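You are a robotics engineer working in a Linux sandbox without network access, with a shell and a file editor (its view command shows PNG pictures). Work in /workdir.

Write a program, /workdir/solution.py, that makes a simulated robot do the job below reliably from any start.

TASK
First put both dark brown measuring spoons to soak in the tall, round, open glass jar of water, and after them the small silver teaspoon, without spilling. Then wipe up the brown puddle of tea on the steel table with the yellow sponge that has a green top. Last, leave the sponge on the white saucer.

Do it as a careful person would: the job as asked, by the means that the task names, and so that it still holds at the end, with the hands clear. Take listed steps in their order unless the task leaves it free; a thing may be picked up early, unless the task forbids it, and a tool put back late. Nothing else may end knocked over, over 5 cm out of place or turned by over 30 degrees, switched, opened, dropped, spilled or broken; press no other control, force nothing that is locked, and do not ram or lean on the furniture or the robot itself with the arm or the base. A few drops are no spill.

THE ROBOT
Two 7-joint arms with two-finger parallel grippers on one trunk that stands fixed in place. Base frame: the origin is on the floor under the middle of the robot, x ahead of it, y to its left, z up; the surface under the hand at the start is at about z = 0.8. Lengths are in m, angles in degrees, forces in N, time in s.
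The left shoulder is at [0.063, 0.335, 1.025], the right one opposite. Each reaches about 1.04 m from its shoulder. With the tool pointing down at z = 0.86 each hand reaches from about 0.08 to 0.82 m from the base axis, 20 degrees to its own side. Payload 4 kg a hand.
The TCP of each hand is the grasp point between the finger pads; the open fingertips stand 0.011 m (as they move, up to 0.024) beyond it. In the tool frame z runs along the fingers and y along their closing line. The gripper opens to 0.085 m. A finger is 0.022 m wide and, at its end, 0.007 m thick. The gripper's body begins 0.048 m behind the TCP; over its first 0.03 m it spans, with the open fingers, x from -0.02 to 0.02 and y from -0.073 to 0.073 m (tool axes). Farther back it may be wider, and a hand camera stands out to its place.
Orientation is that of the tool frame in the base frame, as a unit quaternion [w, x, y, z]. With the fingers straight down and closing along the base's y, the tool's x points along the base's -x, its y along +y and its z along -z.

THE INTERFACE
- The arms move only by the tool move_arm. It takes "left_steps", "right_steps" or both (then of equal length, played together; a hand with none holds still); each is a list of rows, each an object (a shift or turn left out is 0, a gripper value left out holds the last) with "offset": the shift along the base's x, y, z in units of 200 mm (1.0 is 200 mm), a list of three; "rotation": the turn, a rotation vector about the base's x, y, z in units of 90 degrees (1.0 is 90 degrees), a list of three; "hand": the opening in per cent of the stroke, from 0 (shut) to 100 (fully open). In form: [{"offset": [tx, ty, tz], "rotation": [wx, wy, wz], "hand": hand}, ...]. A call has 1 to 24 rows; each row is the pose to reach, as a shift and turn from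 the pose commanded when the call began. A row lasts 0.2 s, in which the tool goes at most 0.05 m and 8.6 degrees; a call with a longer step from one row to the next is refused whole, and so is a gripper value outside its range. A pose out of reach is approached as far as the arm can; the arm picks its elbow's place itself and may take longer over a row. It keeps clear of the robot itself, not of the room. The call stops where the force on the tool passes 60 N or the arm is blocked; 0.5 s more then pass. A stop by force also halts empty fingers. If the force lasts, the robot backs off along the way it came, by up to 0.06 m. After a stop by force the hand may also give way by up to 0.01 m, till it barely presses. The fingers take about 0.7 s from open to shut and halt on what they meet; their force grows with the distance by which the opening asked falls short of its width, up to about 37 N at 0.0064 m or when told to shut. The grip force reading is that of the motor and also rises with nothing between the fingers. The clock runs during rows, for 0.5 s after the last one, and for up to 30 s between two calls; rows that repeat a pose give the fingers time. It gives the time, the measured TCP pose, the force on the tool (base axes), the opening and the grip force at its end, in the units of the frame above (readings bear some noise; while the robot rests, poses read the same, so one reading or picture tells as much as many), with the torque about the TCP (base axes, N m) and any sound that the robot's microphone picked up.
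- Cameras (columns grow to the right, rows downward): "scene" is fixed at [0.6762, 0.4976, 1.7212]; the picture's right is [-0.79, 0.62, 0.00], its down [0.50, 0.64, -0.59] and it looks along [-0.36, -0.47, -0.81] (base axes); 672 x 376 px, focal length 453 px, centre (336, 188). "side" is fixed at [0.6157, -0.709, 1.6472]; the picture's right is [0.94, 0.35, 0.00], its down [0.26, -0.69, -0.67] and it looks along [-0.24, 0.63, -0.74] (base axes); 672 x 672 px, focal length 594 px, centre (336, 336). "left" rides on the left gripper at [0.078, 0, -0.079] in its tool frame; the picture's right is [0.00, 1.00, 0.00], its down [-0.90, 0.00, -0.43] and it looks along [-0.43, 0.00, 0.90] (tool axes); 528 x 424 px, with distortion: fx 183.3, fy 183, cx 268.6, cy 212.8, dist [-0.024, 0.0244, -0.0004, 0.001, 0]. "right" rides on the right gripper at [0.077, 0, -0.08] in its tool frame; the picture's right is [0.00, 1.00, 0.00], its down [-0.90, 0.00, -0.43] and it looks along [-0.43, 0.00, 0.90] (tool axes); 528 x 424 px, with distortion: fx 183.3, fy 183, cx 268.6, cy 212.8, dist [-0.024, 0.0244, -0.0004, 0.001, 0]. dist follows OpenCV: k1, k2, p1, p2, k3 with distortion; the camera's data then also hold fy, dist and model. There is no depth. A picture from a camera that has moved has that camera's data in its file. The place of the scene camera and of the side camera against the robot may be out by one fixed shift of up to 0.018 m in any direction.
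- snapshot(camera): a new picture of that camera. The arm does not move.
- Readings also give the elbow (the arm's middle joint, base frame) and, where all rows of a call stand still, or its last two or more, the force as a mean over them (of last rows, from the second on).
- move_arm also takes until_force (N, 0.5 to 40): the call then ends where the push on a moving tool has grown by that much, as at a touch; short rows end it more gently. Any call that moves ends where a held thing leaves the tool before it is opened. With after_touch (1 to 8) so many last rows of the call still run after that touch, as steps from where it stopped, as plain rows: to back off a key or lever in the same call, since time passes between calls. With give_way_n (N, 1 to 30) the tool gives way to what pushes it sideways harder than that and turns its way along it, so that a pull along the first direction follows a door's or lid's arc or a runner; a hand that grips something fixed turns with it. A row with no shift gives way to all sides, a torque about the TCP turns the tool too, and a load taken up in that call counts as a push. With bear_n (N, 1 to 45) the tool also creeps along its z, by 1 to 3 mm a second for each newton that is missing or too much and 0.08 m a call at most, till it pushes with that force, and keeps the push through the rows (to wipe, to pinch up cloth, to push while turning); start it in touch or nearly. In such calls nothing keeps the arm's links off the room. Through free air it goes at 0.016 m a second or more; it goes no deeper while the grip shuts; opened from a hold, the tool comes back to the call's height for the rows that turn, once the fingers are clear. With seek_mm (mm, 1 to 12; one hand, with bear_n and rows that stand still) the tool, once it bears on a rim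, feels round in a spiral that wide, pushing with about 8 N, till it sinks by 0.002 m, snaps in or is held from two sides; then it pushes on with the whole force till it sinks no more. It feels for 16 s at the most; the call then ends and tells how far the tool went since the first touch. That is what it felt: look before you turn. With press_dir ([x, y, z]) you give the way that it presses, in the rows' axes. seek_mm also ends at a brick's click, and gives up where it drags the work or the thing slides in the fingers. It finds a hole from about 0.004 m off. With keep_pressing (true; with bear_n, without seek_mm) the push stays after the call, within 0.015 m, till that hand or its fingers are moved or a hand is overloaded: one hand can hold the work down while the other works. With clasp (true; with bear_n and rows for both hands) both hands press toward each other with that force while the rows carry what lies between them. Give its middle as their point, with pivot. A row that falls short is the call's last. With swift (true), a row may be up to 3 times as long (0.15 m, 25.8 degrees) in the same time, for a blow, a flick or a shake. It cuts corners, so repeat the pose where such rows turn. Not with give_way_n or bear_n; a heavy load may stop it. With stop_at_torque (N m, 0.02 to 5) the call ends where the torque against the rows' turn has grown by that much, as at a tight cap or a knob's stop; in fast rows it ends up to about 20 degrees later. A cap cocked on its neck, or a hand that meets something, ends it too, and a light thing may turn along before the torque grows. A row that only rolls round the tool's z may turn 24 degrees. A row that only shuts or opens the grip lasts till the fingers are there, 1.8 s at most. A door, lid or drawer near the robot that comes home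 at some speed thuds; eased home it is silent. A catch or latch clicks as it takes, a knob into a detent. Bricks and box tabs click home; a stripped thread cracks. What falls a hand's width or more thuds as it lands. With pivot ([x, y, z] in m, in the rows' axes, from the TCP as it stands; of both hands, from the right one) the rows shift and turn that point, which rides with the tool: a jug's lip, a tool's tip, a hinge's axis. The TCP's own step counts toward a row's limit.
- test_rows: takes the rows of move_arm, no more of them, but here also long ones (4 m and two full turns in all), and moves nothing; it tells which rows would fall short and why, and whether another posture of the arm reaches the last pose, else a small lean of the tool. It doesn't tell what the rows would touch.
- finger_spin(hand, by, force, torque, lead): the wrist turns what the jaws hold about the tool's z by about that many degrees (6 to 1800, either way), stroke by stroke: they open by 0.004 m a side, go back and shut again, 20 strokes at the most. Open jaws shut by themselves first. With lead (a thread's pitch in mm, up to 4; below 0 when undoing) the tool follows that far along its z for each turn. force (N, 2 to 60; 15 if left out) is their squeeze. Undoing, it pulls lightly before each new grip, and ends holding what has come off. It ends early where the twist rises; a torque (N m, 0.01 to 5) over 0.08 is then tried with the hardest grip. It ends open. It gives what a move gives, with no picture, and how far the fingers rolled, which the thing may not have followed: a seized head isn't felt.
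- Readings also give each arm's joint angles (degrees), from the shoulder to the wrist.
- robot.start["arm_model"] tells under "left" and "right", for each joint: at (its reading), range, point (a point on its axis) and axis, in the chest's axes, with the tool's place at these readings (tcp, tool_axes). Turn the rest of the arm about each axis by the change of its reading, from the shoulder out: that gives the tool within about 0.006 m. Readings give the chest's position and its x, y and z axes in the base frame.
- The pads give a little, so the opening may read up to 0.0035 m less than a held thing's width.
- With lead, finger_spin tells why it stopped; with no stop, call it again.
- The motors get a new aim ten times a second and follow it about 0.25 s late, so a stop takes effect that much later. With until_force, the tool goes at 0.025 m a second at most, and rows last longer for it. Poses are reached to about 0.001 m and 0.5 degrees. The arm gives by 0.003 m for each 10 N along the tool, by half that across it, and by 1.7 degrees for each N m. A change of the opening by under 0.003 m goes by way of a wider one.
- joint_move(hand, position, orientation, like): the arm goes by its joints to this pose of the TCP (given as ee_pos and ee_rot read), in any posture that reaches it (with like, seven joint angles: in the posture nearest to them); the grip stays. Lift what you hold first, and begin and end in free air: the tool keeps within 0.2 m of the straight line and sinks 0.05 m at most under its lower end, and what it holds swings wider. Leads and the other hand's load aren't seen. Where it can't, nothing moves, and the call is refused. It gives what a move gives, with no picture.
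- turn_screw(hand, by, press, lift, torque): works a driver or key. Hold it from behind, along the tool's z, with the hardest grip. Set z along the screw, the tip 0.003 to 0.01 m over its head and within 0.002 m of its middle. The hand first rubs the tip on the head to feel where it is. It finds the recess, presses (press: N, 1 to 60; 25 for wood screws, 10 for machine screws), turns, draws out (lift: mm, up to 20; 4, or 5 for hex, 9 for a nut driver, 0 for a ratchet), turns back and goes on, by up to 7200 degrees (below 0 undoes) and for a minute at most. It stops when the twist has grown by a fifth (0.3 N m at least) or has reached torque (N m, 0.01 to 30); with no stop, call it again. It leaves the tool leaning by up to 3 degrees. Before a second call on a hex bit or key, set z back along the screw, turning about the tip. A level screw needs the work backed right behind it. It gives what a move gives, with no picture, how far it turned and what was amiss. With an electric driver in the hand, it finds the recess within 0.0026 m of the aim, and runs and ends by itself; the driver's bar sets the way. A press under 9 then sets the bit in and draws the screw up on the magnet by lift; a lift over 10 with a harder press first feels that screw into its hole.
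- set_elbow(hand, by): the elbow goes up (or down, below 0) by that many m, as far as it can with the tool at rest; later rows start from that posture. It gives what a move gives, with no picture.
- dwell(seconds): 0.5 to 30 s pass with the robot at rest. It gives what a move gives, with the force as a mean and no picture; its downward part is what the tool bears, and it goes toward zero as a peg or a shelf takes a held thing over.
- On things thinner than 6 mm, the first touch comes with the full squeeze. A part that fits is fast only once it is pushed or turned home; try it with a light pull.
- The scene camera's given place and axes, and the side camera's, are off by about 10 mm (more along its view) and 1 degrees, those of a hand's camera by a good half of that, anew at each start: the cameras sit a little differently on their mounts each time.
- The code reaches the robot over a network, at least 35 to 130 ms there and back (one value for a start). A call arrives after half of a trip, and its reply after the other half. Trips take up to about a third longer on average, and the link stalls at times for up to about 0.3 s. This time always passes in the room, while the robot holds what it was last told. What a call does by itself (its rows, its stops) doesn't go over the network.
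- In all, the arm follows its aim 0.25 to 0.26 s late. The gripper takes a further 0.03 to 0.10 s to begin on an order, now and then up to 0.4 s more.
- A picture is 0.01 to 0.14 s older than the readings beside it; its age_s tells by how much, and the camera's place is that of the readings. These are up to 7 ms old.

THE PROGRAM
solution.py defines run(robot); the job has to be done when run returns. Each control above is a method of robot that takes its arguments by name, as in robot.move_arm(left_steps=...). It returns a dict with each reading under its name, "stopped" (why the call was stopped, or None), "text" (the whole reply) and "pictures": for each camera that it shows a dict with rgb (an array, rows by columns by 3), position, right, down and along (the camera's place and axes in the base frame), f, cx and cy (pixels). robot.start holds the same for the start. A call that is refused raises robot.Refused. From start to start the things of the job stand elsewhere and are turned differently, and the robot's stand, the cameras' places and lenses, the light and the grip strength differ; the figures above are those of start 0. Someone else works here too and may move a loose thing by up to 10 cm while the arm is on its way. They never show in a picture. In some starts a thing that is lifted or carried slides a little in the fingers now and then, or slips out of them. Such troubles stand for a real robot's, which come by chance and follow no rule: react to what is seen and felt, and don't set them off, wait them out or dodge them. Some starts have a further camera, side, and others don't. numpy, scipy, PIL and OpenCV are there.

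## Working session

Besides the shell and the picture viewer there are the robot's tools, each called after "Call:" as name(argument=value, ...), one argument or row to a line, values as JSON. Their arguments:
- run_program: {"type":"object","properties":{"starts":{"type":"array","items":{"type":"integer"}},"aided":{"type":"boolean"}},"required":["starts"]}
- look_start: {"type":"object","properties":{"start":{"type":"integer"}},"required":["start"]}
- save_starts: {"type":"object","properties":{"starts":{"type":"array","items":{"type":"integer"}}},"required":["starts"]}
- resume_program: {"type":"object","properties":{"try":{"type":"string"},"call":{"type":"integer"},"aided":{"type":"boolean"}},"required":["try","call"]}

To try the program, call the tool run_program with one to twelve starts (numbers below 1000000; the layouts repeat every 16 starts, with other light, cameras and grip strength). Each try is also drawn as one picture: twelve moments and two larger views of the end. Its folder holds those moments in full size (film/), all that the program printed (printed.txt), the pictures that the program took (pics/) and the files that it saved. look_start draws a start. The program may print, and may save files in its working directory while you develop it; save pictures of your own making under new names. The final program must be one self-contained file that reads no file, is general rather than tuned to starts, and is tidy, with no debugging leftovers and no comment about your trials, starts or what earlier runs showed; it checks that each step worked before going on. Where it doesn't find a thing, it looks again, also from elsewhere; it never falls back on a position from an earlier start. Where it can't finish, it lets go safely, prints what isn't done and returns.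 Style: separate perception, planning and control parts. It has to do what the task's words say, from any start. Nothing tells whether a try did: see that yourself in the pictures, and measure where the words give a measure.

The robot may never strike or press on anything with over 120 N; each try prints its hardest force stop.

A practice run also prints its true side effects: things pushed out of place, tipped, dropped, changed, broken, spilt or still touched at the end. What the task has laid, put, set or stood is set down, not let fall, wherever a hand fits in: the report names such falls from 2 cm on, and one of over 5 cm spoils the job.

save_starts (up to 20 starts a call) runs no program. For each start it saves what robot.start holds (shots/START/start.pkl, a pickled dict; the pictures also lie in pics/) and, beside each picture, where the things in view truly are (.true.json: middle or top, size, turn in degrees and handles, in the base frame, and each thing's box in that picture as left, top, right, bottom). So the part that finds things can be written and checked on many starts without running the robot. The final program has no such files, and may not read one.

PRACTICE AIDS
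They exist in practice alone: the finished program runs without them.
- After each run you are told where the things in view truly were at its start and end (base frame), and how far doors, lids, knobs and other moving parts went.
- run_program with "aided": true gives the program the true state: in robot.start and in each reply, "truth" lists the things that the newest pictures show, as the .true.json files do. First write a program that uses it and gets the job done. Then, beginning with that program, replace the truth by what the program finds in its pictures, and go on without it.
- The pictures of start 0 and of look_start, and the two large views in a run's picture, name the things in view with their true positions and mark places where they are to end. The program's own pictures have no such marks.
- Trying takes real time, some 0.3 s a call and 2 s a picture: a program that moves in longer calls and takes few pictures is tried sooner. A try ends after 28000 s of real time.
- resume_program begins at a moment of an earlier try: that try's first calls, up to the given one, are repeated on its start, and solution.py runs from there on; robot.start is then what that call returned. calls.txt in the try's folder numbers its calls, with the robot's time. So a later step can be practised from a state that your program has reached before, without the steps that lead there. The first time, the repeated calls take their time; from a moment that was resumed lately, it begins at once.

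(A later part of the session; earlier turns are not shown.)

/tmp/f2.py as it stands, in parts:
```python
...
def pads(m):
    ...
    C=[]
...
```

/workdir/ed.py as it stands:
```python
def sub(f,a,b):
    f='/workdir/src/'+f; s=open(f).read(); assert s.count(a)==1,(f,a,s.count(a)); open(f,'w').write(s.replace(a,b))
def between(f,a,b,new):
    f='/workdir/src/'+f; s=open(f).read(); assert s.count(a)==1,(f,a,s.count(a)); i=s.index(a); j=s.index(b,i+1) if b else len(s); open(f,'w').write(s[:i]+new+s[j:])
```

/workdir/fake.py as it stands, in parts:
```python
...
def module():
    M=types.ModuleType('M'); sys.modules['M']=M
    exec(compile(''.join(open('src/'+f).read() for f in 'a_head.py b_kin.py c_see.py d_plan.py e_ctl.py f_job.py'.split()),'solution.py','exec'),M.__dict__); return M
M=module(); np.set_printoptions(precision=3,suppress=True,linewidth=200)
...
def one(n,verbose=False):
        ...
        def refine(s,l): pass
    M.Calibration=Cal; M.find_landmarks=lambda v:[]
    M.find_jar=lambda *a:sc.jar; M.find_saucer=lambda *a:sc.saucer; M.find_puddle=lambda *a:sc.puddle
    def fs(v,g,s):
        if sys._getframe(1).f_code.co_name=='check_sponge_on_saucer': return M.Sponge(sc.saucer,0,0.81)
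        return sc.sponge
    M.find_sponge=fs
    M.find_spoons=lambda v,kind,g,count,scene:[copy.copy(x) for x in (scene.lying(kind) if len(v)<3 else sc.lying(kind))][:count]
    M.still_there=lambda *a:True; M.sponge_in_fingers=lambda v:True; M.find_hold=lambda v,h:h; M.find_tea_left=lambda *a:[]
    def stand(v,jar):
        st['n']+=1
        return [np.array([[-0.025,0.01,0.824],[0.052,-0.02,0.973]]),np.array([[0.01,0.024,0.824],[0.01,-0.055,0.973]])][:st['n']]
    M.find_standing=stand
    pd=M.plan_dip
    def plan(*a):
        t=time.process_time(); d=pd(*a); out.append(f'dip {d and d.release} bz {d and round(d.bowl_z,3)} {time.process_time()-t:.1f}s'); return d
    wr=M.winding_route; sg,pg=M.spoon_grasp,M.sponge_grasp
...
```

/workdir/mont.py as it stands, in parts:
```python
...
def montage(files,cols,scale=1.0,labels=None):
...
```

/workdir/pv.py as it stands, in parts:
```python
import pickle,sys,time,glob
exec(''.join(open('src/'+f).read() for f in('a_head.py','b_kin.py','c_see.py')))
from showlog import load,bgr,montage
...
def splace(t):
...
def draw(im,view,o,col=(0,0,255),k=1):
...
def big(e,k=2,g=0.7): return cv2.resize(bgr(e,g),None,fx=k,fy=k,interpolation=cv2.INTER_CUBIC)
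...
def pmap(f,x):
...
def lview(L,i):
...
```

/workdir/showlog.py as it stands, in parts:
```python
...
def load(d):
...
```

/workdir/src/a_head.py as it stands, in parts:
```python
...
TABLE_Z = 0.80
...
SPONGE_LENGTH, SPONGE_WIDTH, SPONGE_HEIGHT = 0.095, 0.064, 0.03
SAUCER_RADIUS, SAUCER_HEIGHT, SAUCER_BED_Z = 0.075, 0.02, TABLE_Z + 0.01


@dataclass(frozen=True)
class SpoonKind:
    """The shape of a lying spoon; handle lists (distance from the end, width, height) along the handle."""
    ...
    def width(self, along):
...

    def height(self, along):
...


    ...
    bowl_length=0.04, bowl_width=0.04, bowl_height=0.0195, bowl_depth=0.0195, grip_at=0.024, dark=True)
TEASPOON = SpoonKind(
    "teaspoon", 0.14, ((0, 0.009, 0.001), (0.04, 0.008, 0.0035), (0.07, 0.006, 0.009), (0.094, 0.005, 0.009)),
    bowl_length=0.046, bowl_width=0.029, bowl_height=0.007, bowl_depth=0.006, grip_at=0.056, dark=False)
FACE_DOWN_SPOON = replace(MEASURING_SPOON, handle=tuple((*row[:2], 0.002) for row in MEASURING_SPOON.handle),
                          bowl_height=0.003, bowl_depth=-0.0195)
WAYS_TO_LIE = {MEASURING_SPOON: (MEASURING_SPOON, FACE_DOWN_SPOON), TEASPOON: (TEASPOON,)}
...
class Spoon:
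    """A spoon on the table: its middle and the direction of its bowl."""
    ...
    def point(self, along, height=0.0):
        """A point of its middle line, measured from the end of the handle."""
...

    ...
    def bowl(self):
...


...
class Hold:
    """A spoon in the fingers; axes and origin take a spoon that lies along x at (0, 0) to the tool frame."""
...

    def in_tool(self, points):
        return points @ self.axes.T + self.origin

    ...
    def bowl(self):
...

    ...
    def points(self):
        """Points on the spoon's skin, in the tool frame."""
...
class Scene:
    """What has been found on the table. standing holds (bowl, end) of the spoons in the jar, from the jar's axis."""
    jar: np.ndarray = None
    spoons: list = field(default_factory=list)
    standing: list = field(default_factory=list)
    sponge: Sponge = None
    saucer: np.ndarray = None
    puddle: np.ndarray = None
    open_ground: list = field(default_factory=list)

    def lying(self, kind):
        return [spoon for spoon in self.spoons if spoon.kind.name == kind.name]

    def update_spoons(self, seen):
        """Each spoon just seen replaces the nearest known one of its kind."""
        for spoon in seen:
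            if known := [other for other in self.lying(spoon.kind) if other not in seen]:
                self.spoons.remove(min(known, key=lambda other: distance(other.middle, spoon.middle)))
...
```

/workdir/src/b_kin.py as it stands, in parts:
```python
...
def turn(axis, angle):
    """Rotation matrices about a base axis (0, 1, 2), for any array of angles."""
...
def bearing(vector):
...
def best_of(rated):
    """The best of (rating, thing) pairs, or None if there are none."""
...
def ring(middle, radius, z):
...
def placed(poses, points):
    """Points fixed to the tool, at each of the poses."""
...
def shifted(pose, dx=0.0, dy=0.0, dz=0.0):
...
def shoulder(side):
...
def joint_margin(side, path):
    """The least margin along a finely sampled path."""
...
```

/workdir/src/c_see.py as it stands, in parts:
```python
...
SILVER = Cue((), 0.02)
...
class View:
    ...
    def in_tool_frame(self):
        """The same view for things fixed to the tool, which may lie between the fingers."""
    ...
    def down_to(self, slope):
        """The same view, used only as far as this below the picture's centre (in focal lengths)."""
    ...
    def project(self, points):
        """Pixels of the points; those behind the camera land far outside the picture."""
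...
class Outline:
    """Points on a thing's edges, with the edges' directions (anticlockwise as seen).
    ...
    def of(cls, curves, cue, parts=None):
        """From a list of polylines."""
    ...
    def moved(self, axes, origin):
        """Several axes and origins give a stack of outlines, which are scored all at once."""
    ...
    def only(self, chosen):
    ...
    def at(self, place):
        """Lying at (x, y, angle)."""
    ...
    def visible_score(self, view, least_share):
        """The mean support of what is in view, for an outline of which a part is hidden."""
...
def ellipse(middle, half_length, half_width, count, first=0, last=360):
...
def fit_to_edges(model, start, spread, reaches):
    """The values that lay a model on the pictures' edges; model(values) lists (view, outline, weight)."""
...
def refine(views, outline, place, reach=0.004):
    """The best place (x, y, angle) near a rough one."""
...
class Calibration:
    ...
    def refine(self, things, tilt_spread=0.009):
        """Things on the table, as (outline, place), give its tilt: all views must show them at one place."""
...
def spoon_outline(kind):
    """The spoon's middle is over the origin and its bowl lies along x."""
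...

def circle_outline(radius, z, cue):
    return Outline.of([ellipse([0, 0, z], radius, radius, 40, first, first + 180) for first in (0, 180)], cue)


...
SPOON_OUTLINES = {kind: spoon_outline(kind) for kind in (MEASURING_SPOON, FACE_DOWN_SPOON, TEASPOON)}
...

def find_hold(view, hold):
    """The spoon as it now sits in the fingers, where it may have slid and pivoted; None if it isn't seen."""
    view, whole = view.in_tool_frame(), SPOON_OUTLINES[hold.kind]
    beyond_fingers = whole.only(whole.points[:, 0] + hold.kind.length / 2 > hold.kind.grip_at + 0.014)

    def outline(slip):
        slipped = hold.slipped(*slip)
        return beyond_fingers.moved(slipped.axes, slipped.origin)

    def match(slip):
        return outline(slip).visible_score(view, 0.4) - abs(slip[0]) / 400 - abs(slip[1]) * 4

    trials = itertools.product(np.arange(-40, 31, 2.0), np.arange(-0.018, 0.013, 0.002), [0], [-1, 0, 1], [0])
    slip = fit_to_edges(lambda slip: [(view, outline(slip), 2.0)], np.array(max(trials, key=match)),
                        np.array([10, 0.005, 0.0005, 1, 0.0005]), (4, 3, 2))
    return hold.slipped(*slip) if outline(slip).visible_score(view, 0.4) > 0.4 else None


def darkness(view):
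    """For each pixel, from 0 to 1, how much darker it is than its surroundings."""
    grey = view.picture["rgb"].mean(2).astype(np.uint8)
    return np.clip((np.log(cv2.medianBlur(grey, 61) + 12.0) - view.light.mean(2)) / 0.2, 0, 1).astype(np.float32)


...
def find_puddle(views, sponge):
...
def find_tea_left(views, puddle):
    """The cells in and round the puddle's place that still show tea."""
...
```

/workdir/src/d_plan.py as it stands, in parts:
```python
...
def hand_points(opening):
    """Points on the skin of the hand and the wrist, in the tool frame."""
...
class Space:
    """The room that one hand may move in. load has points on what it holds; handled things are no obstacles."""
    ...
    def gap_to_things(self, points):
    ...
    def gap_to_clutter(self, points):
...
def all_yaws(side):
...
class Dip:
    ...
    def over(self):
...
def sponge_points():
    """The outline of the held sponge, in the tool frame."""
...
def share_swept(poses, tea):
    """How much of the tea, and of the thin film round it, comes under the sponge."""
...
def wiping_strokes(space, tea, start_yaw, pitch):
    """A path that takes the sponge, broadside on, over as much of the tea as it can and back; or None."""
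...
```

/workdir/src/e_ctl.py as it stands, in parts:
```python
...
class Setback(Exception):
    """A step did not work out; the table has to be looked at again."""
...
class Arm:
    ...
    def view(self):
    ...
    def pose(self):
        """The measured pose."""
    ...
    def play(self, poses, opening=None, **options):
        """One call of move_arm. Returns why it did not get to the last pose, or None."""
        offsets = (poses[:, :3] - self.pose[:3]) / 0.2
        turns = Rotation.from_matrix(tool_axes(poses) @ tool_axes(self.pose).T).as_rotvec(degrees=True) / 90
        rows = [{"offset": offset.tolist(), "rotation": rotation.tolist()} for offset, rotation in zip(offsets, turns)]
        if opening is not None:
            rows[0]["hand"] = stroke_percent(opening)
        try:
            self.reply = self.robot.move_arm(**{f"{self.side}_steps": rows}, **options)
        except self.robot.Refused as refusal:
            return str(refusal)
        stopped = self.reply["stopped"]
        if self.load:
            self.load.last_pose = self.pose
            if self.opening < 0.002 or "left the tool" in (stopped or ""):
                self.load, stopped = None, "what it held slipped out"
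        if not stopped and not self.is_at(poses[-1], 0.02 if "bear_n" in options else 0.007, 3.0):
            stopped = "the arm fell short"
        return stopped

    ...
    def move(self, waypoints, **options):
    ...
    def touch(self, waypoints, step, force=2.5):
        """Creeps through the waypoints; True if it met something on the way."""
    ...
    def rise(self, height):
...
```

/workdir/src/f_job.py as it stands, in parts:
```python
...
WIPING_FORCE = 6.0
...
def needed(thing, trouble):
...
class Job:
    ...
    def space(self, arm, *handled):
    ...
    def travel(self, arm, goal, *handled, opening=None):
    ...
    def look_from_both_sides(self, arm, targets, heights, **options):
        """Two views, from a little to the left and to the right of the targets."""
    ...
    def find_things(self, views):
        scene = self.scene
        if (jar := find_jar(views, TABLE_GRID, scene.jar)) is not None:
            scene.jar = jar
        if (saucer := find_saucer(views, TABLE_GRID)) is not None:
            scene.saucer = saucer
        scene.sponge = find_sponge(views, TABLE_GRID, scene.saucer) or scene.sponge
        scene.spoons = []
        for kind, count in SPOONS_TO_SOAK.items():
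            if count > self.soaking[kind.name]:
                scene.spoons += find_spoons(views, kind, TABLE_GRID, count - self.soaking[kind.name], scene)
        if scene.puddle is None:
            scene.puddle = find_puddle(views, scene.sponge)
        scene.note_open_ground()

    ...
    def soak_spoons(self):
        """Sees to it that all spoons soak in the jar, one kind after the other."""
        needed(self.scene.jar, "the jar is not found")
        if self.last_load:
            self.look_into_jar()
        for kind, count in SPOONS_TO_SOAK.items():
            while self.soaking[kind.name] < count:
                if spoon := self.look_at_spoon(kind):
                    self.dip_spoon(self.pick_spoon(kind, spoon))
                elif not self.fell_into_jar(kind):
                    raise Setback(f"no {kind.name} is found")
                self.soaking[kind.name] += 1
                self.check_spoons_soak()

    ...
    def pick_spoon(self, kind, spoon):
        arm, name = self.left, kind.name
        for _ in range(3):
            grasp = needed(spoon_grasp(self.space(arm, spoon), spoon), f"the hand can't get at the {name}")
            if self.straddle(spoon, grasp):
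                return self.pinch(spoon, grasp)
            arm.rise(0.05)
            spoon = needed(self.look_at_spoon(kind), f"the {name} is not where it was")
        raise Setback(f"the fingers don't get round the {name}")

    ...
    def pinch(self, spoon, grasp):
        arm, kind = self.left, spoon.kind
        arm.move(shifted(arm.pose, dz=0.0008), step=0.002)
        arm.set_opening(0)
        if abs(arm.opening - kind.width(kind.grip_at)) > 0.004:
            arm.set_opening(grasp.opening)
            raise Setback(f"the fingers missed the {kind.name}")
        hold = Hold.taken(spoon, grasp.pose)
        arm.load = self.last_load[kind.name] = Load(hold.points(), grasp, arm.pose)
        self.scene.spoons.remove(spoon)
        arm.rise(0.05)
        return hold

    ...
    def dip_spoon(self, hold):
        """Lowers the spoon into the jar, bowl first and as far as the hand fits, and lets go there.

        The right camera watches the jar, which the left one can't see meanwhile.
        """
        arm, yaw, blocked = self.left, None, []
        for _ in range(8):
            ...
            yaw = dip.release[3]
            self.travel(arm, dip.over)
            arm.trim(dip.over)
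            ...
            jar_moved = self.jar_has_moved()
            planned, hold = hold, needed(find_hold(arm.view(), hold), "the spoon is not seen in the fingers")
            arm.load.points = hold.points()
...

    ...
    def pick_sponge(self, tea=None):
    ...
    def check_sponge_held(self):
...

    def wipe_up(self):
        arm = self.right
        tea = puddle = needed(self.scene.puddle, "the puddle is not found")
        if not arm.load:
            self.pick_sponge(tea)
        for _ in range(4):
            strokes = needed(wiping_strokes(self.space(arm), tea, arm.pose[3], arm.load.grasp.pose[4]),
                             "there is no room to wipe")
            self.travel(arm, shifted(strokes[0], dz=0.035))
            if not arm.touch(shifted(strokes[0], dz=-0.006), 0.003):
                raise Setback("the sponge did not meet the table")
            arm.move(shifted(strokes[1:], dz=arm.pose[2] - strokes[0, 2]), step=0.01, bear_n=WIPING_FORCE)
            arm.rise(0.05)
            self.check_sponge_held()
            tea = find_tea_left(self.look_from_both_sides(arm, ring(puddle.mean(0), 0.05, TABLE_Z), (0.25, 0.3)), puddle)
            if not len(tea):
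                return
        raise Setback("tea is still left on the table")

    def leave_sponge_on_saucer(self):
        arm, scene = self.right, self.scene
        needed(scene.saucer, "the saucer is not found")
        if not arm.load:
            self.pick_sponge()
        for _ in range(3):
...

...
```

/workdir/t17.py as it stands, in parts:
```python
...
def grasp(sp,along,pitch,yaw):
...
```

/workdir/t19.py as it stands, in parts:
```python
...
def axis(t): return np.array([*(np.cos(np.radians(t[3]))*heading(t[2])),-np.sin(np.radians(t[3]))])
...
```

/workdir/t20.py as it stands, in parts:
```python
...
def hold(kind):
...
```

View /workdir/v/a.png

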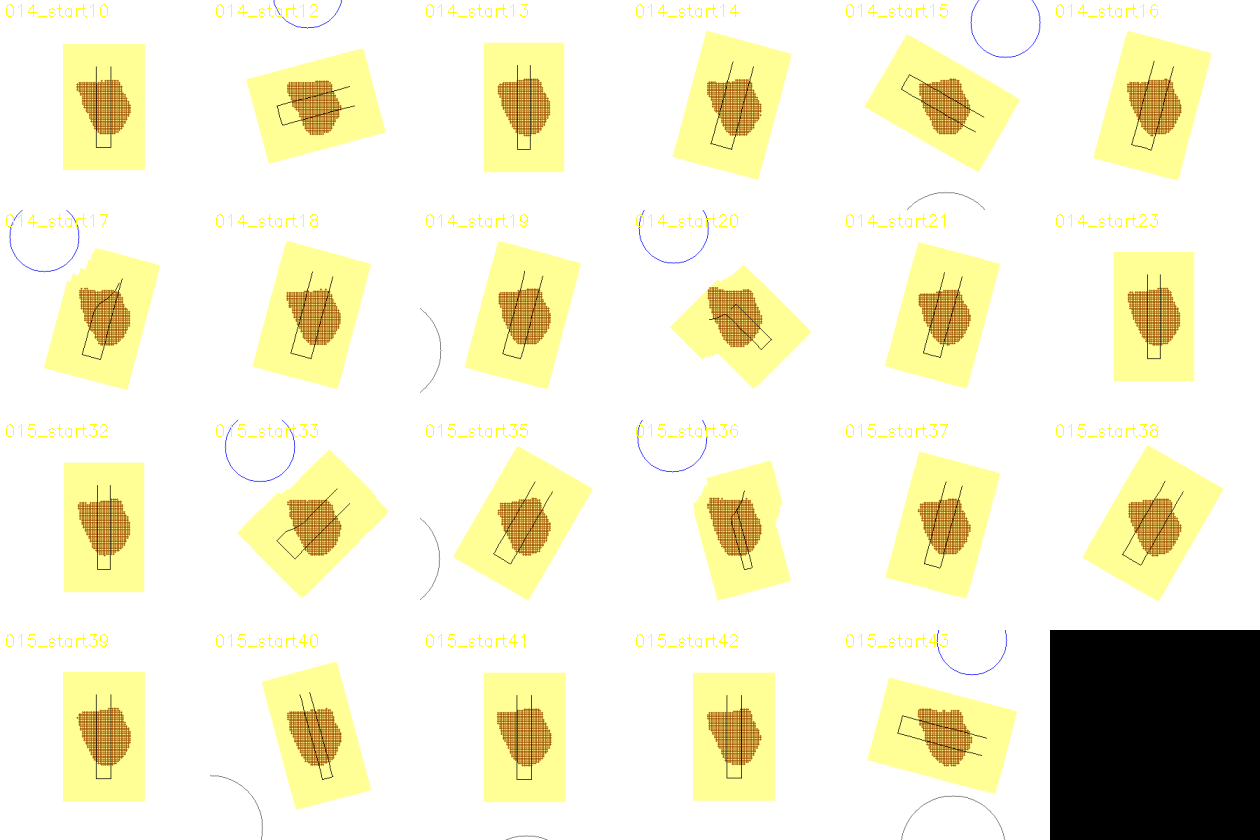

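```bash
cd /workdir && cat > t22.py <<'E'
import pickle,sys,numpy as np,fake
M=fake.M; np.set_printoptions(precision=3,suppress=True,linewidth=200)
d=sys.argv[1]; L=pickle.load(open(d+'/log.pkl','rb')); s=[e['scene'] for e in L if e['tag']=='pick_sponge'][0]
sc=M.Scene(jar=s['jar'],saucer=s['saucer'],puddle=s['puddle'],open_ground=s['open_ground'])
other=np.array([M.shoulder('left'),[0.15,0.4,1.43],[0.45,0.42,1.44],[0.45,0.42,1.13]]); sp=M.Space(sc,'right',other,None,())
print(sc.jar,sc.puddle.mean(0)); ys=M.all_yaws('right'); body=np.vstack([M.hand_points(M.SPONGE_WIDTH),M.sponge_points()])
for pitch in (0,12,-12):
  for y in ys:
    M.all_yaws=lambda s:[y]; p=M.wiping_strokes(sp,sc.puddle,-180,pitch)
    if p is not None: pts=M.placed(p,body); print(pitch,y,f"share {M.share_swept(p,sc.puddle):.3f} gap {sp.gap_to_things(pts):.3f} clutter {sp.gap_to_clutter(pts):.3f} margin {M.joint_margin('right',p):.0f}")
E
python t22.py runs/014_start20; grep -E "wiping_strokes|find_tea_left" runs/014_start20/dbg.txt runs/015_start36/dbg.txt | cut -c1-200
```

```text
[0.6   0.051] [ 0.688 -0.074]
0 -135 share 0.953 gap 0.009 clutter -0.031 margin 6
0 -150 share 0.926 gap 0.009 clutter -0.037 margin 15
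12 -15 share 0.755 gap 0.008 clutter -0.042 margin 14
12 -30 share 0.634 gap 0.009 clutter -0.041 margin 3
12 -270 share 1.000 gap 0.010 clutter -0.035 margin 8
12 -285 share 1.000 gap 0.009 clutter -0.036 margin 20
12 -300 share 1.000 gap 0.009 clutter -0.037 margin 22
12 -315 share 0.992 gap 0.009 clutter -0.034 margin 5
-12 -90 share 0.995 gap 0.009 clutter -0.035 margin 8
-12 -105 share 1.000 gap 0.009 clutter -0.036 margin 20
-12 -120 share 0.997 gap 0.009 clutter -0.037 margin 26
-12 -135 share 0.992 gap 0.009 clutter -0.034 margin 26
-12 -150 share 0.910 gap 0.009 clutter -0.034 margin 29
-12 -165 share 0.956 gap 0.009 clutter -0.031 margin 28
-12 -180 share 0.971 gap 0.009 clutter -0.022 margin 26
-12 -195 share 0.957 gap 0.009 clutter -0.016 margin 26
-12 -210 share 0.965 gap 0.009 clutter -0.023 margin 19
runs/014_start20/dbg.txt:    wiping_strokes (7, 6) mean [   0.6877   -0.0728    0.828  -240.        0.        0.    ] (0.6s)
runs/014_start20/dbg.txt:    find_tea_left [] (0.0s)
runs/015_start36/dbg.txt:    wiping_strokes [[ 0.6889 -0.0611 0.8283 -195. 0. 0. ] [ 0.6812 -0.0899 0.8283 -195. 0. 0. ] [ 0.6889 -0.0611 0.8283 -195. 0. 0. ]] (0.8s)
runs/015_start36/dbg.txt:    wiping_strokes [[ 0.6889 -0.0611 0.8283 -195. 0. 0. ] [ 0.6812 -0.0899 0.8283 -195. 0. 0. ] [ 0.6889 -0.0611 0.8283 -195. 0. 0. ]] (0.8s)
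runs/015_start36/dbg.txt:    find_tea_left [[ 0.6864 -0.1225] [ 0.6889 -0.1225] [ 0.6839 -0.12 ] [ 0.6864 -0.12 ] [ 0.6889 -0.12 ] [ 0.6839 -0.1175] [ 0.6864 -0.1175]] (0.0s)
runs/015_start36/dbg.txt:    wiping_strokes [[ 0.6672 -0.1311 0.8283 -60. 0. 0. ] [ 0.7056 -0.1089 0.8283 -60. 0. 0. ] [ 0.6672 -0.1311 0.8283 -60. 0. 0. ]] (0.8s)
runs/015_start36/dbg.txt:    find_tea_left [] (0.0s)
```

```bash
cd /workdir && python - <<'E'
from ed import *
sub('a_head.py','''    def in_tool(self, points):
''','''    def rolled(self, sign):
        """The same spoon with its handle rolled over, so that it lies flat between the pads."""
        kind = self.kind
        grip = Spoon(kind, np.zeros(2), 0).point(kind.grip_at, kind.height(kind.grip_at))
        slope = bearing([0.02, kind.height(kind.grip_at + 0.01) - kind.height(kind.grip_at - 0.01)])
        axes = self.axes @ turn(0, 90 * sign) @ turn(1, slope)
        return Hold(kind, axes, self.in_tool(grip) - axes @ grip)

    @property
    def on_its_side(self):
        return abs(self.axes[1, 2]) > 0.7

    def in_tool(self, points):
''')
E
grep -v truth runs/015_start40/dbg.txt | grep -n -E -B1 "find_hold" | grep -E "pic|find_hold" | cut -c1-160 | head -40
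cat > t23.py <<'E'
from pv import *
L=load(sys.argv[1]); out=[];lab=[]
for i in map(int,sys.argv[2:]):
    e=L[i]; v=lview(L,i).in_tool_frame(); h=e['hold']; h=Hold(TEASPOON,h['axes'],h['origin'])
    for hh in (None,h,h.rolled(1),h.rolled(-1)):
        im=big(e,4)
        if hh: draw(im,v,SPOON_OUTLINES[TEASPOON].moved(hh.axes,hh.origin),k=4)
        out.append(im[640:1400,880:1300]); lab.append(f"{i} {e['read']['left_opening']}")
cv2.imwrite('v/a.png',montage(out,8,0.42,lab))
E
python t23.py runs/015_start40 63 78 164 76
```

```text
54-  pic 14 left dip_spoon
55:    find_hold hold bowl[ 0.1453 -0.0007  0.0082] end[-0.0252  0.      0.0198] ang 93.9 (2.2s)
60-  pic 16 left dip_spoon
61:    find_hold hold bowl[ 0.1452 -0.0007  0.0073] end[-0.0252  0.      0.0201] ang 94.3 (1.8s)
153-  pic 34 left dip_spoon
154:    find_hold hold bowl[ 0.1472 -0.0024  0.0075] end[-0.0232  0.0002  0.0195] ang 94.0 (1.6s)
159-  pic 36 left dip_spoon
160:    find_hold hold bowl[ 0.1475 -0.0024  0.0072] end[-0.023   0.0002  0.0194] ang 94.1 (1.4s)
286-  pic 63 left dip_spoon
287:    find_hold None (1.6s)
354-  pic 76 left dip_spoon
355:    find_hold hold bowl[ 0.0548 -0.0014  0.0367] end[-0.0577  0.0012  0.0043] ang 73.9 (1.2s)
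361-  pic 78 left dip_spoon
362:    find_hold None (1.0s)
752-  pic 164 left dip_spoon
753:    find_hold None (1.7s)
```

View /workdir/v/a.png

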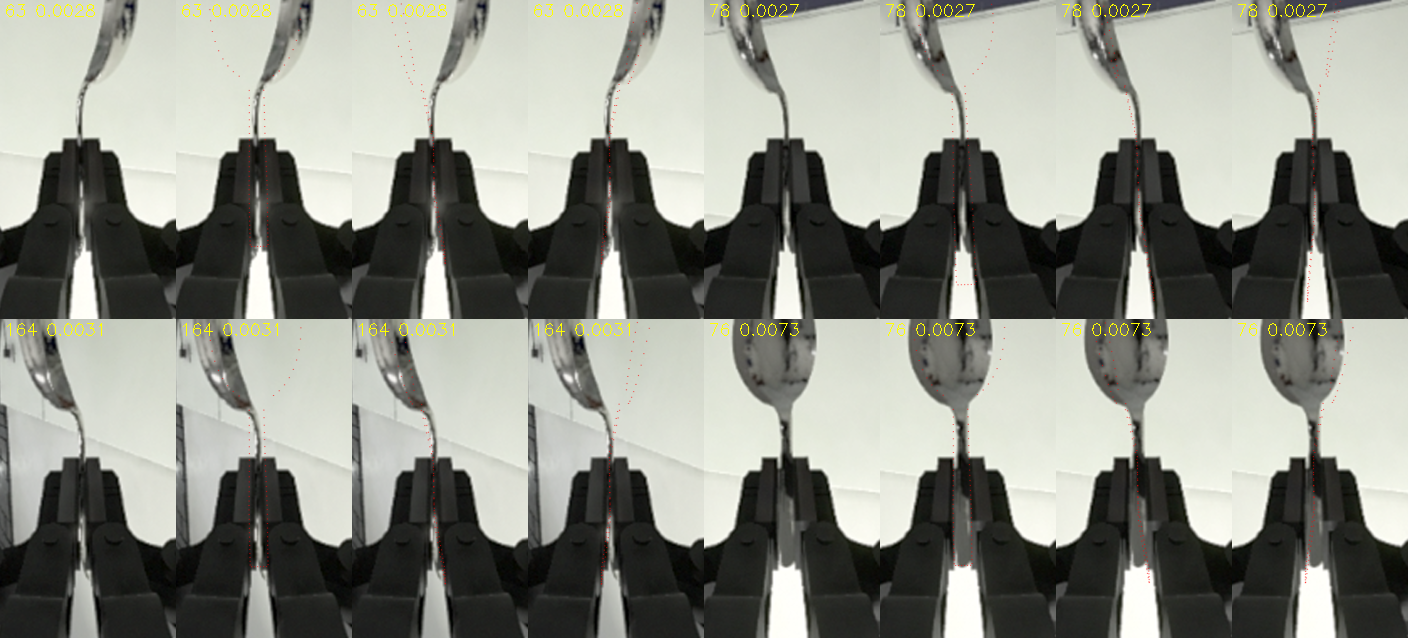

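```bash
cd /workdir && cat > t23.py <<'E'
from pv import *
L=load(sys.argv[1]); out=[];lab=[]
kind=TEASPOON
def profile(kind):
    along=np.arange(0,kind.length-kind.bowl_length,0.003)
    neck=np.column_stack([along,0*along,TABLE_Z+kind.height(along)])
    x=np.linspace(-0.9,0.9,15); rim=np.column_stack([kind.bowl_at+x*kind.bowl_length/2,0*x,TABLE_Z+kind.bowl_height+0*x])
    back=rim-np.outer(kind.bowl_depth*np.sqrt(1-x*x),[0,0,1])
    return Outline.of([neck,rim,back],SILVER).at((-kind.length/2,0,0))
for i,s in ((63,-1),(78,1),(164,1)):
    e=L[i]; v=lview(L,i).in_tool_frame(); h=e['hold']; h=Hold(TEASPOON,h['axes'],h['origin']).rolled(s); print(h.bowl,h.end,h.angle)
    im=big(e,6,1.0); draw(im,v,profile(kind).moved(h.axes,h.origin),k=6,col=(0,0,255)); 
    for p in v.project(profile(kind).moved(h.axes,h.origin).points): cv2.circle(im,tuple(np.round(p*6+2.5).astype(int).tolist()),2,(0,0,255),-1)
    out.append(im[700:1500,1400:1850]); lab.append(f"{i} {e['read']['left_opening']}")
cv2.imwrite('v/a.png',montage(out,3,1,lab))
E
python t23.py runs/015_start40; grep truth runs/015_start40/dbg.txt | grep -o "('teasp[^)]*)" | uniq | head -0
```

```text
[0.06  0.01  0.017] [-0.056 -0.005  0.017] 90.00000000000001
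[ 0.054 -0.012  0.037] [-0.056  0.006 -0.001] 70.99570347623981
[ 0.06  -0.01   0.016] [-0.056  0.005  0.016] 90.00000000000001
```

View /workdir/v/a.png

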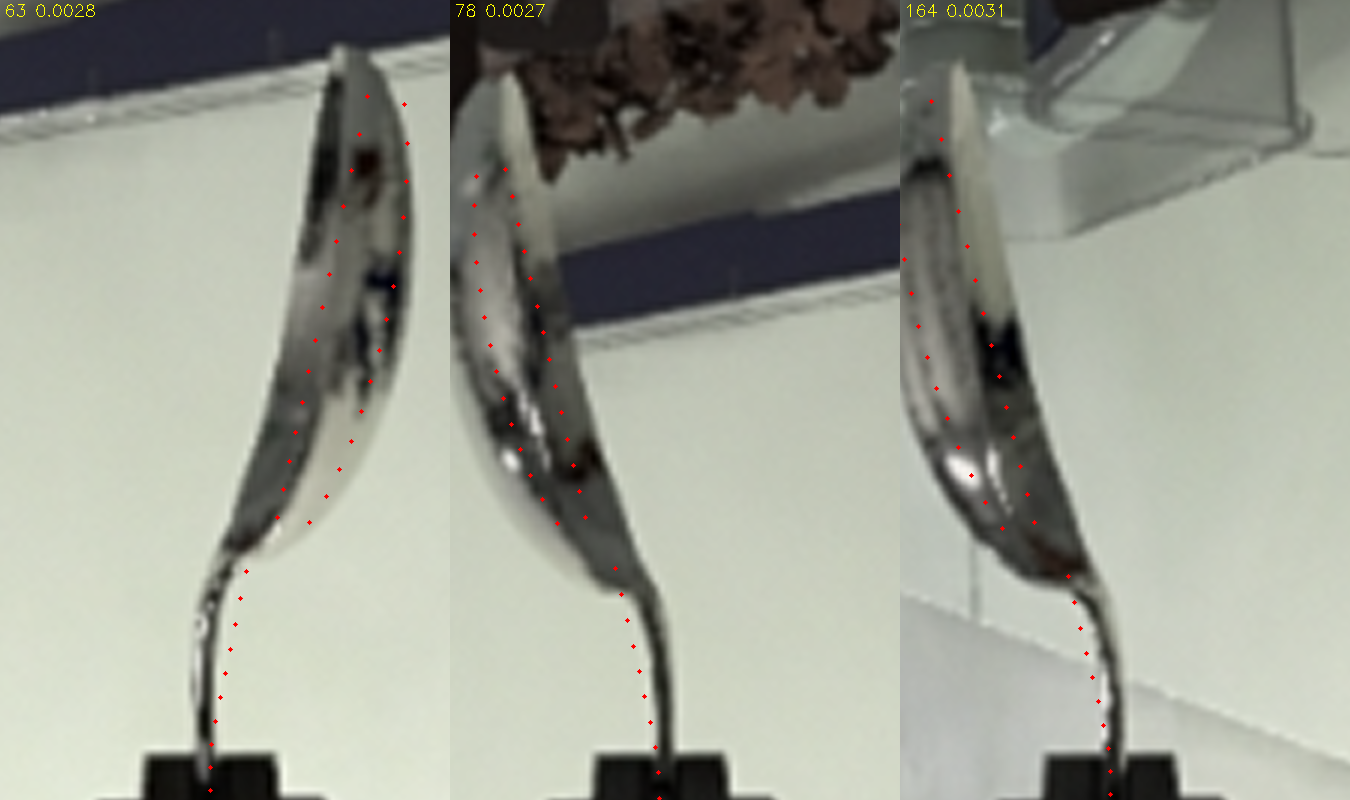

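```bash
cd /workdir && cat > t24.py <<'E'
from pv import *
L=load('runs/015_start40')
P={63:(-1,0,[(208,750),(203,640),(215,585),(235,550),None,(235,530),(285,385),(310,200),(335,50),None,(285,545),(350,470),(400,330),(412,200),(385,75)]),
164:(1,900,[(1115,750),(1113,670),(1100,615),(1080,582),None,(1085,560),(1040,420),(1000,220),(960,62),None,(1030,575),(960,520),(905,410)])}
for i,(s,x0,pts) in P.items():
    e=L[i]; v=lview(L,i).in_tool_frame(); h=e['hold']; h=Hold(TEASPOON,h['axes'],h['origin']).rolled(s); o=[]
    for p in pts:
        if p is None: o.append('|'); continue
        px=(np.array(p)+[1400-x0,700]-2.5)/6
        r=optimize.least_squares(lambda q:v.project(h.in_tool(np.array([q[0]-0.07,0,TABLE_Z+q[1]])))-px,[0.1,0.005],x_scale=0.01); o.append(str((r.x*1000).round(1)))
    print(i,*o)
E
python t24.py; python - <<'E'
import json
for t in json.load(open('/workdir/shots/0/pics/000_scene.true.json'))['things']:
    if 'tea' in t['name']: print(t)
E
```

```text
63 [69.7  9.1] [83.1 11.9] [89.5 11.8] [93.6 10.5] | [95.8 10.8] [110.9   8.9] [127.3  10. ] [139.2  10.4] | [95.   5.7] [103.7   1.1] [117.7  -0.4] [128.8   1.2] [138.1   5.9]
164 [70.1  9.6] [79.9 11.3] [86.5 11.3] [90.6 10. ] | [92.8 11. ] [107.7   9.8] [125.9  10.4] [138.6  10.1] | [92.3  5.3] [99.4 -0. ] [111.1  -2.3]
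{'name': 'teaspoon', 'centre': [0.321, 0.294, 0.807], 'size': [0.14, 0.029, 0.014], 'yaw': 62.0, 'tilt': 0, 'foot_top_z': [0.8, 0.814], 'handles': [[0.312, 0.277, 0.807]], 'box': [397, 259, 422, 319]}
```

```bash
cd /workdir && cat > t25.py <<'E'
from pv import *
NEW=replace(TEASPOON,handle=((0,0.009,0.001),(0.04,0.008,0.0035),(0.07,0.006,0.0093),(0.083,0.0055,0.0118),(0.094,0.005,0.0105)),bowl_height=0.0103,bowl_depth=0.0103)
MID=replace(NEW,bowl_height=0.009,bowl_depth=0.009)
def one(d):
    L=load(d); out=[]
    for i,e in enumerate(L):
        if e['cam']!='left': continue
        T=[t for t in e['truth'] or [] if t['name']=='teaspoon']; S=e['scene'] and e['scene']['spoons']
        if e['tag'] in('look_at_spoon','straddle') and T and len(S)==1 and T[0]['tilt']<3:
            v=lview(L,i); v=v.down_to(0.28) if e['tag']=='straddle' else v; tp=splace(T[0]); r=[]
            for k in (TEASPOON,MID,NEW):
                o=spoon_outline(k); p=refine([v],o,tp,0.004); r+=[o.at(p).visible_score(v,0.3),*(turn(2,-tp[2])[:2,:2]@(p-tp)[:2]*1000)]
            out.append((e['tag'],r))
        if e['tag']=='dip_spoon' and 'hold' in e and e['hold']['kind']=='teaspoon' and e['read']['left_opening']>0.005:
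            v=lview(L,i); r=[]
            for k in (TEASPOON,MID,NEW):
                SPOON_OUTLINES[k]=spoon_outline(k); h=find_hold(v,Hold(k,e['hold']['axes'],e['hold']['origin']))
                if h is None: r+=[0,0,90]; continue
                w=SPOON_OUTLINES[k]; w=w.only(w.points[:,0]+0.07>0.07); r+=[w.moved(h.axes,h.origin).visible_score(v.in_tool_frame(),0.4),h.bowl[0]*1000,h.angle]
            out.append(('hold',r))
    return out
R=sum(pmap(one,sorted(glob.glob('runs/01[45]_*'))),[])
for tag in('look_at_spoon','straddle','hold'):
    A=np.array([r for t,r in R if t==tag]); print(tag,len(A),'\n',A.mean(0),'\n',A.std(0),'\n',A.min(0))
E
python t25.py
```

```text
look_at_spoon 25 
 [0.742 0.726 0.171 0.742 0.36  0.191 0.741 0.067 0.193] 
 [0.071 0.885 0.88  0.072 0.704 0.837 0.073 0.613 0.815] 
 [ 0.596 -1.875 -1.751  0.584 -1.401 -1.426  0.571 -1.467 -1.288]
straddle 23 
 [ 0.786 -0.261 -0.358  0.815 -0.041 -0.246  0.821  0.007 -0.082] 
 [0.054 0.564 1.131 0.054 0.342 1.118 0.055 0.488 0.772] 
 [ 0.676 -1.451 -5.096  0.695 -0.646 -4.481  0.667 -0.725 -3.153]
hold 37 
 [ 0.669 59.395 89.046  0.664 59.599 88.004  0.671 59.654 87.409] 
 [0.124 1.887 4.658 0.124 1.793 4.921 0.121 1.792 4.943] 
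 [ 0.415 54.105 73.932  0.416 54.451 73.677  0.432 54.502 73.474]
```

```bash
cd /workdir && python - <<'E'
from ed import *
between('a_head.py','TEASPOON = SpoonKind(','FACE_DOWN_SPOON =','''TEASPOON = SpoonKind(
    "teaspoon", 0.14, ((0, 0.009, 0.001), (0.04, 0.008, 0.0035), (0.07, 0.006, 0.0093),
                       (0.083, 0.0055, 0.0118), (0.094, 0.005, 0.0105)),
    bowl_length=0.046, bowl_width=0.029, bowl_height=0.0103, bowl_depth=0.0103, grip_at=0.056, dark=False)
''')
sub('a_head.py','''SAUCER_RADIUS, SAUCER_HEIGHT, SAUCER_BED_Z = 0.075, 0.02, TABLE_Z + 0.01
''','''SAUCER_RADIUS, SAUCER_HEIGHT, SAUCER_BED_Z = 0.075, 0.02, TABLE_Z + 0.01
THINNEST_HANDLE, THICKEST_HANDLE = 0.001, 0.0045
''')
sub('c_see.py','''def circle_outline(''','''def side_outline(kind):
    """The same spoon as it looks from its side."""
    along = np.arange(0, kind.handle[-1][0], 0.003)
    faces = [np.column_stack([along, 0 * along, TABLE_Z + kind.height(along) + off]) for off in (-0.0007, 0.0007)]
    middle = np.array([kind.bowl_at, 0, TABLE_Z + kind.bowl_height])
    back = middle + ellipse(0, kind.bowl_length / 2, kind.bowl_depth, 20, 195, 345)[:, [0, 2, 1]]
    rim = middle + np.outer(np.linspace(0.5, -0.5, 21), [kind.bowl_length, 0, 0])
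    return Outline.of([*faces, back, rim], SILVER).at((-kind.length / 2, 0, 0))


def circle_outline(''')
between('c_see.py','def find_hold(view, hold):','def darkness','''def fit_hold(view, hold):
    """(quality, hold) for the slide and the pivot in the fingers that fit the view best."""
    kind = hold.kind
    whole = side_outline(kind) if hold.on_its_side else SPOON_OUTLINES[kind]
    beyond_fingers = whole.only(whole.points[:, 0] + kind.length / 2 > kind.grip_at + 0.014)

    def outline(slip):
        slipped = hold.slipped(*slip)
        return beyond_fingers.moved(slipped.axes, slipped.origin)

    def match(slip):
        return outline(slip).visible_score(view, 0.4) - abs(slip[0]) / 400 - abs(slip[1]) * 4

    twist = np.degrees(0.002 / (kind.bowl_at - kind.grip_at))
    trials = itertools.product(np.arange(-40, 31, 2.0), np.arange(-0.018, 0.013, 0.002), [0], [-twist, 0, twist], [0])
    slip = fit_to_edges(lambda slip: [(view, outline(slip), 2.0)], np.array(max(trials, key=match)),
                        np.array([10, 0.005, 0.0005, twist, 0.0005]), (4, 3, 2))
    return outline(slip).visible_score(view, 0.4), hold.slipped(*slip)


def find_hold(view, hold, opening):
    """The spoon as it now sits in the fingers; None if it isn't seen. A narrow opening tells that it has rolled over."""
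    guesses = [hold.rolled(-1), hold.rolled(1)] if opening < THICKEST_HANDLE and not hold.on_its_side else [hold]
    fits = [fit_hold(view.in_tool_frame(), guess) for guess in guesses]
    return best_of(fit for fit in fits if fit[0] > 0.37)


''')
sub('e_ctl.py',"self.opening < 0.002 or","self.opening < THINNEST_HANDLE or")
sub('f_job.py',"        if abs(arm.opening - kind.width(kind.grip_at)) > 0.004:\n","        if not THINNEST_HANDLE < arm.opening < kind.width(kind.grip_at) + 0.004:\n")
sub('f_job.py','needed(find_hold(arm.view(), hold), "the spoon is not seen in the fingers")','needed(find_hold(arm.view(), hold, arm.opening), "the spoon is not seen in the fingers")')
sub('a_head.py',"    puddle: np.ndarray = None\n","    puddle: np.ndarray = None\n    tea: np.ndarray = None\n")
sub('a_head.py','''    """What has been found on the table. standing holds (bowl, end) of the spoons in the jar, from the jar's axis."""
''','''    """What has been found on the table.

    standing holds (bowl, end) of the spoons in the jar, from the jar's axis.
    puddle holds the map cells of the whole puddle, and tea those that are still wet.
    """
''')
sub('f_job.py',"scene.puddle = find_puddle(views, scene.sponge)","scene.puddle = scene.tea = find_puddle(views, scene.sponge)")
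between('f_job.py','    def wipe_up(self):','    def leave_sponge_on_saucer','''    def wipe_up(self):
        arm, scene = self.right, self.scene
        puddle = needed(scene.puddle, "the puddle is not found")
        if not arm.load:
            self.pick_sponge(scene.tea)
        for _ in range(3):
            self.wipe(needed(wiping_strokes(self.space(arm), scene.tea, arm.pose[3], arm.load.grasp.pose[4]),
                             "there is no room to wipe"))
            views = self.look_from_both_sides(arm, ring(puddle.mean(0), 0.05, TABLE_Z), (0.25, 0.3))
            scene.tea = find_tea_left(views, puddle)
            if not len(scene.tea):
                return
        raise Setback("tea is still left on the table")

    def wipe(self, strokes):
        arm = self.right
        self.travel(arm, shifted(strokes[0], dz=0.035))
        if not arm.touch(shifted(strokes[0], dz=-0.006), 0.003):
            raise Setback("the sponge did not meet the table")
        arm.move(shifted(strokes[1:], dz=arm.pose[2] - strokes[0, 2]), step=0.01, bear_n=WIPING_FORCE)
        arm.rise(0.05)
        self.check_sponge_held()

''')
E
sed -i 's/M.find_hold=lambda v,h:h/M.find_hold=lambda v,h,o:h/' fake.py
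cat > t23.py <<'E'
from pv import *
L=load(sys.argv[1]); out=[];lab=[]
for i in map(int,sys.argv[2:]):
    e=L[i]; v=lview(L,i); h=e['hold']; h=Hold(TEASPOON,h['axes'],h['origin']); op=e['read']['left_opening']
    for g in [h]+([h.rolled(1),h.rolled(-1)] if not h.on_its_side else []):
        q,f=fit_hold(v.in_tool_frame(),g); print(i,op,f.on_its_side,round(q,2),f.bowl,f.end,round(f.angle,1))
    f=find_hold(v,h,op); im=big(e,4,1.0)
    if f:
        for p in v.in_tool_frame().project((side_outline(TEASPOON) if f.on_its_side else SPOON_OUTLINES[TEASPOON]).moved(f.axes,f.origin).points): cv2.circle(im,tuple(np.round(p*4+1.5).astype(int).tolist()),2,(0,0,255),-1)
    out.append(im[400:1100,880:1300]); lab.append(f"{i} {op}")
cv2.imwrite('v/a.png',montage(out,4,0.7,lab))
E
python t23.py runs/015_start40 63 78 164 76
```

```text
63 0.0028 False 0.38 [0.066 0.004 0.014] [-0.052  0.001  0.022] 93.7
63 0.0028 True 0.17 [ 0.064 -0.009  0.009] [-0.051  0.008  0.025] 97.9
63 0.0028 True 0.74 [0.062 0.008 0.021] [-0.055 -0.005  0.013] 86.2
78 0.0027 False 0.29 [ 0.043 -0.002  0.049] [-0.057  0.002 -0.012] 58.5
78 0.0027 True 0.72 [ 0.062 -0.009  0.034] [-0.05   0.006  0.002] 73.5
78 0.0027 True 0.1 [0.037 0.004 0.068] [-0.026  0.    -0.031] 32.4
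164 0.0031 False 0.16 [ 0.056 -0.004  0.021] [-0.061  0.003  0.014] 86.7
164 0.0031 True 0.78 [ 0.06  -0.005  0.001] [-0.053  0.003  0.032] 105.4
164 0.0031 True 0.2 [0.067 0.007 0.017] [-0.05  -0.004  0.016] 89.5
76 0.0073 False 0.66 [ 0.057 -0.003  0.023] [-0.06   0.003  0.014] 85.5
76 0.0073 True 0.7 [ 0.046 -0.011  0.05 ] [-0.051  0.008 -0.012] 57.5
76 0.0073 True 0.43 [ 0.052  0.004 -0.012] [-0.051 -0.003  0.044] 118.7
```

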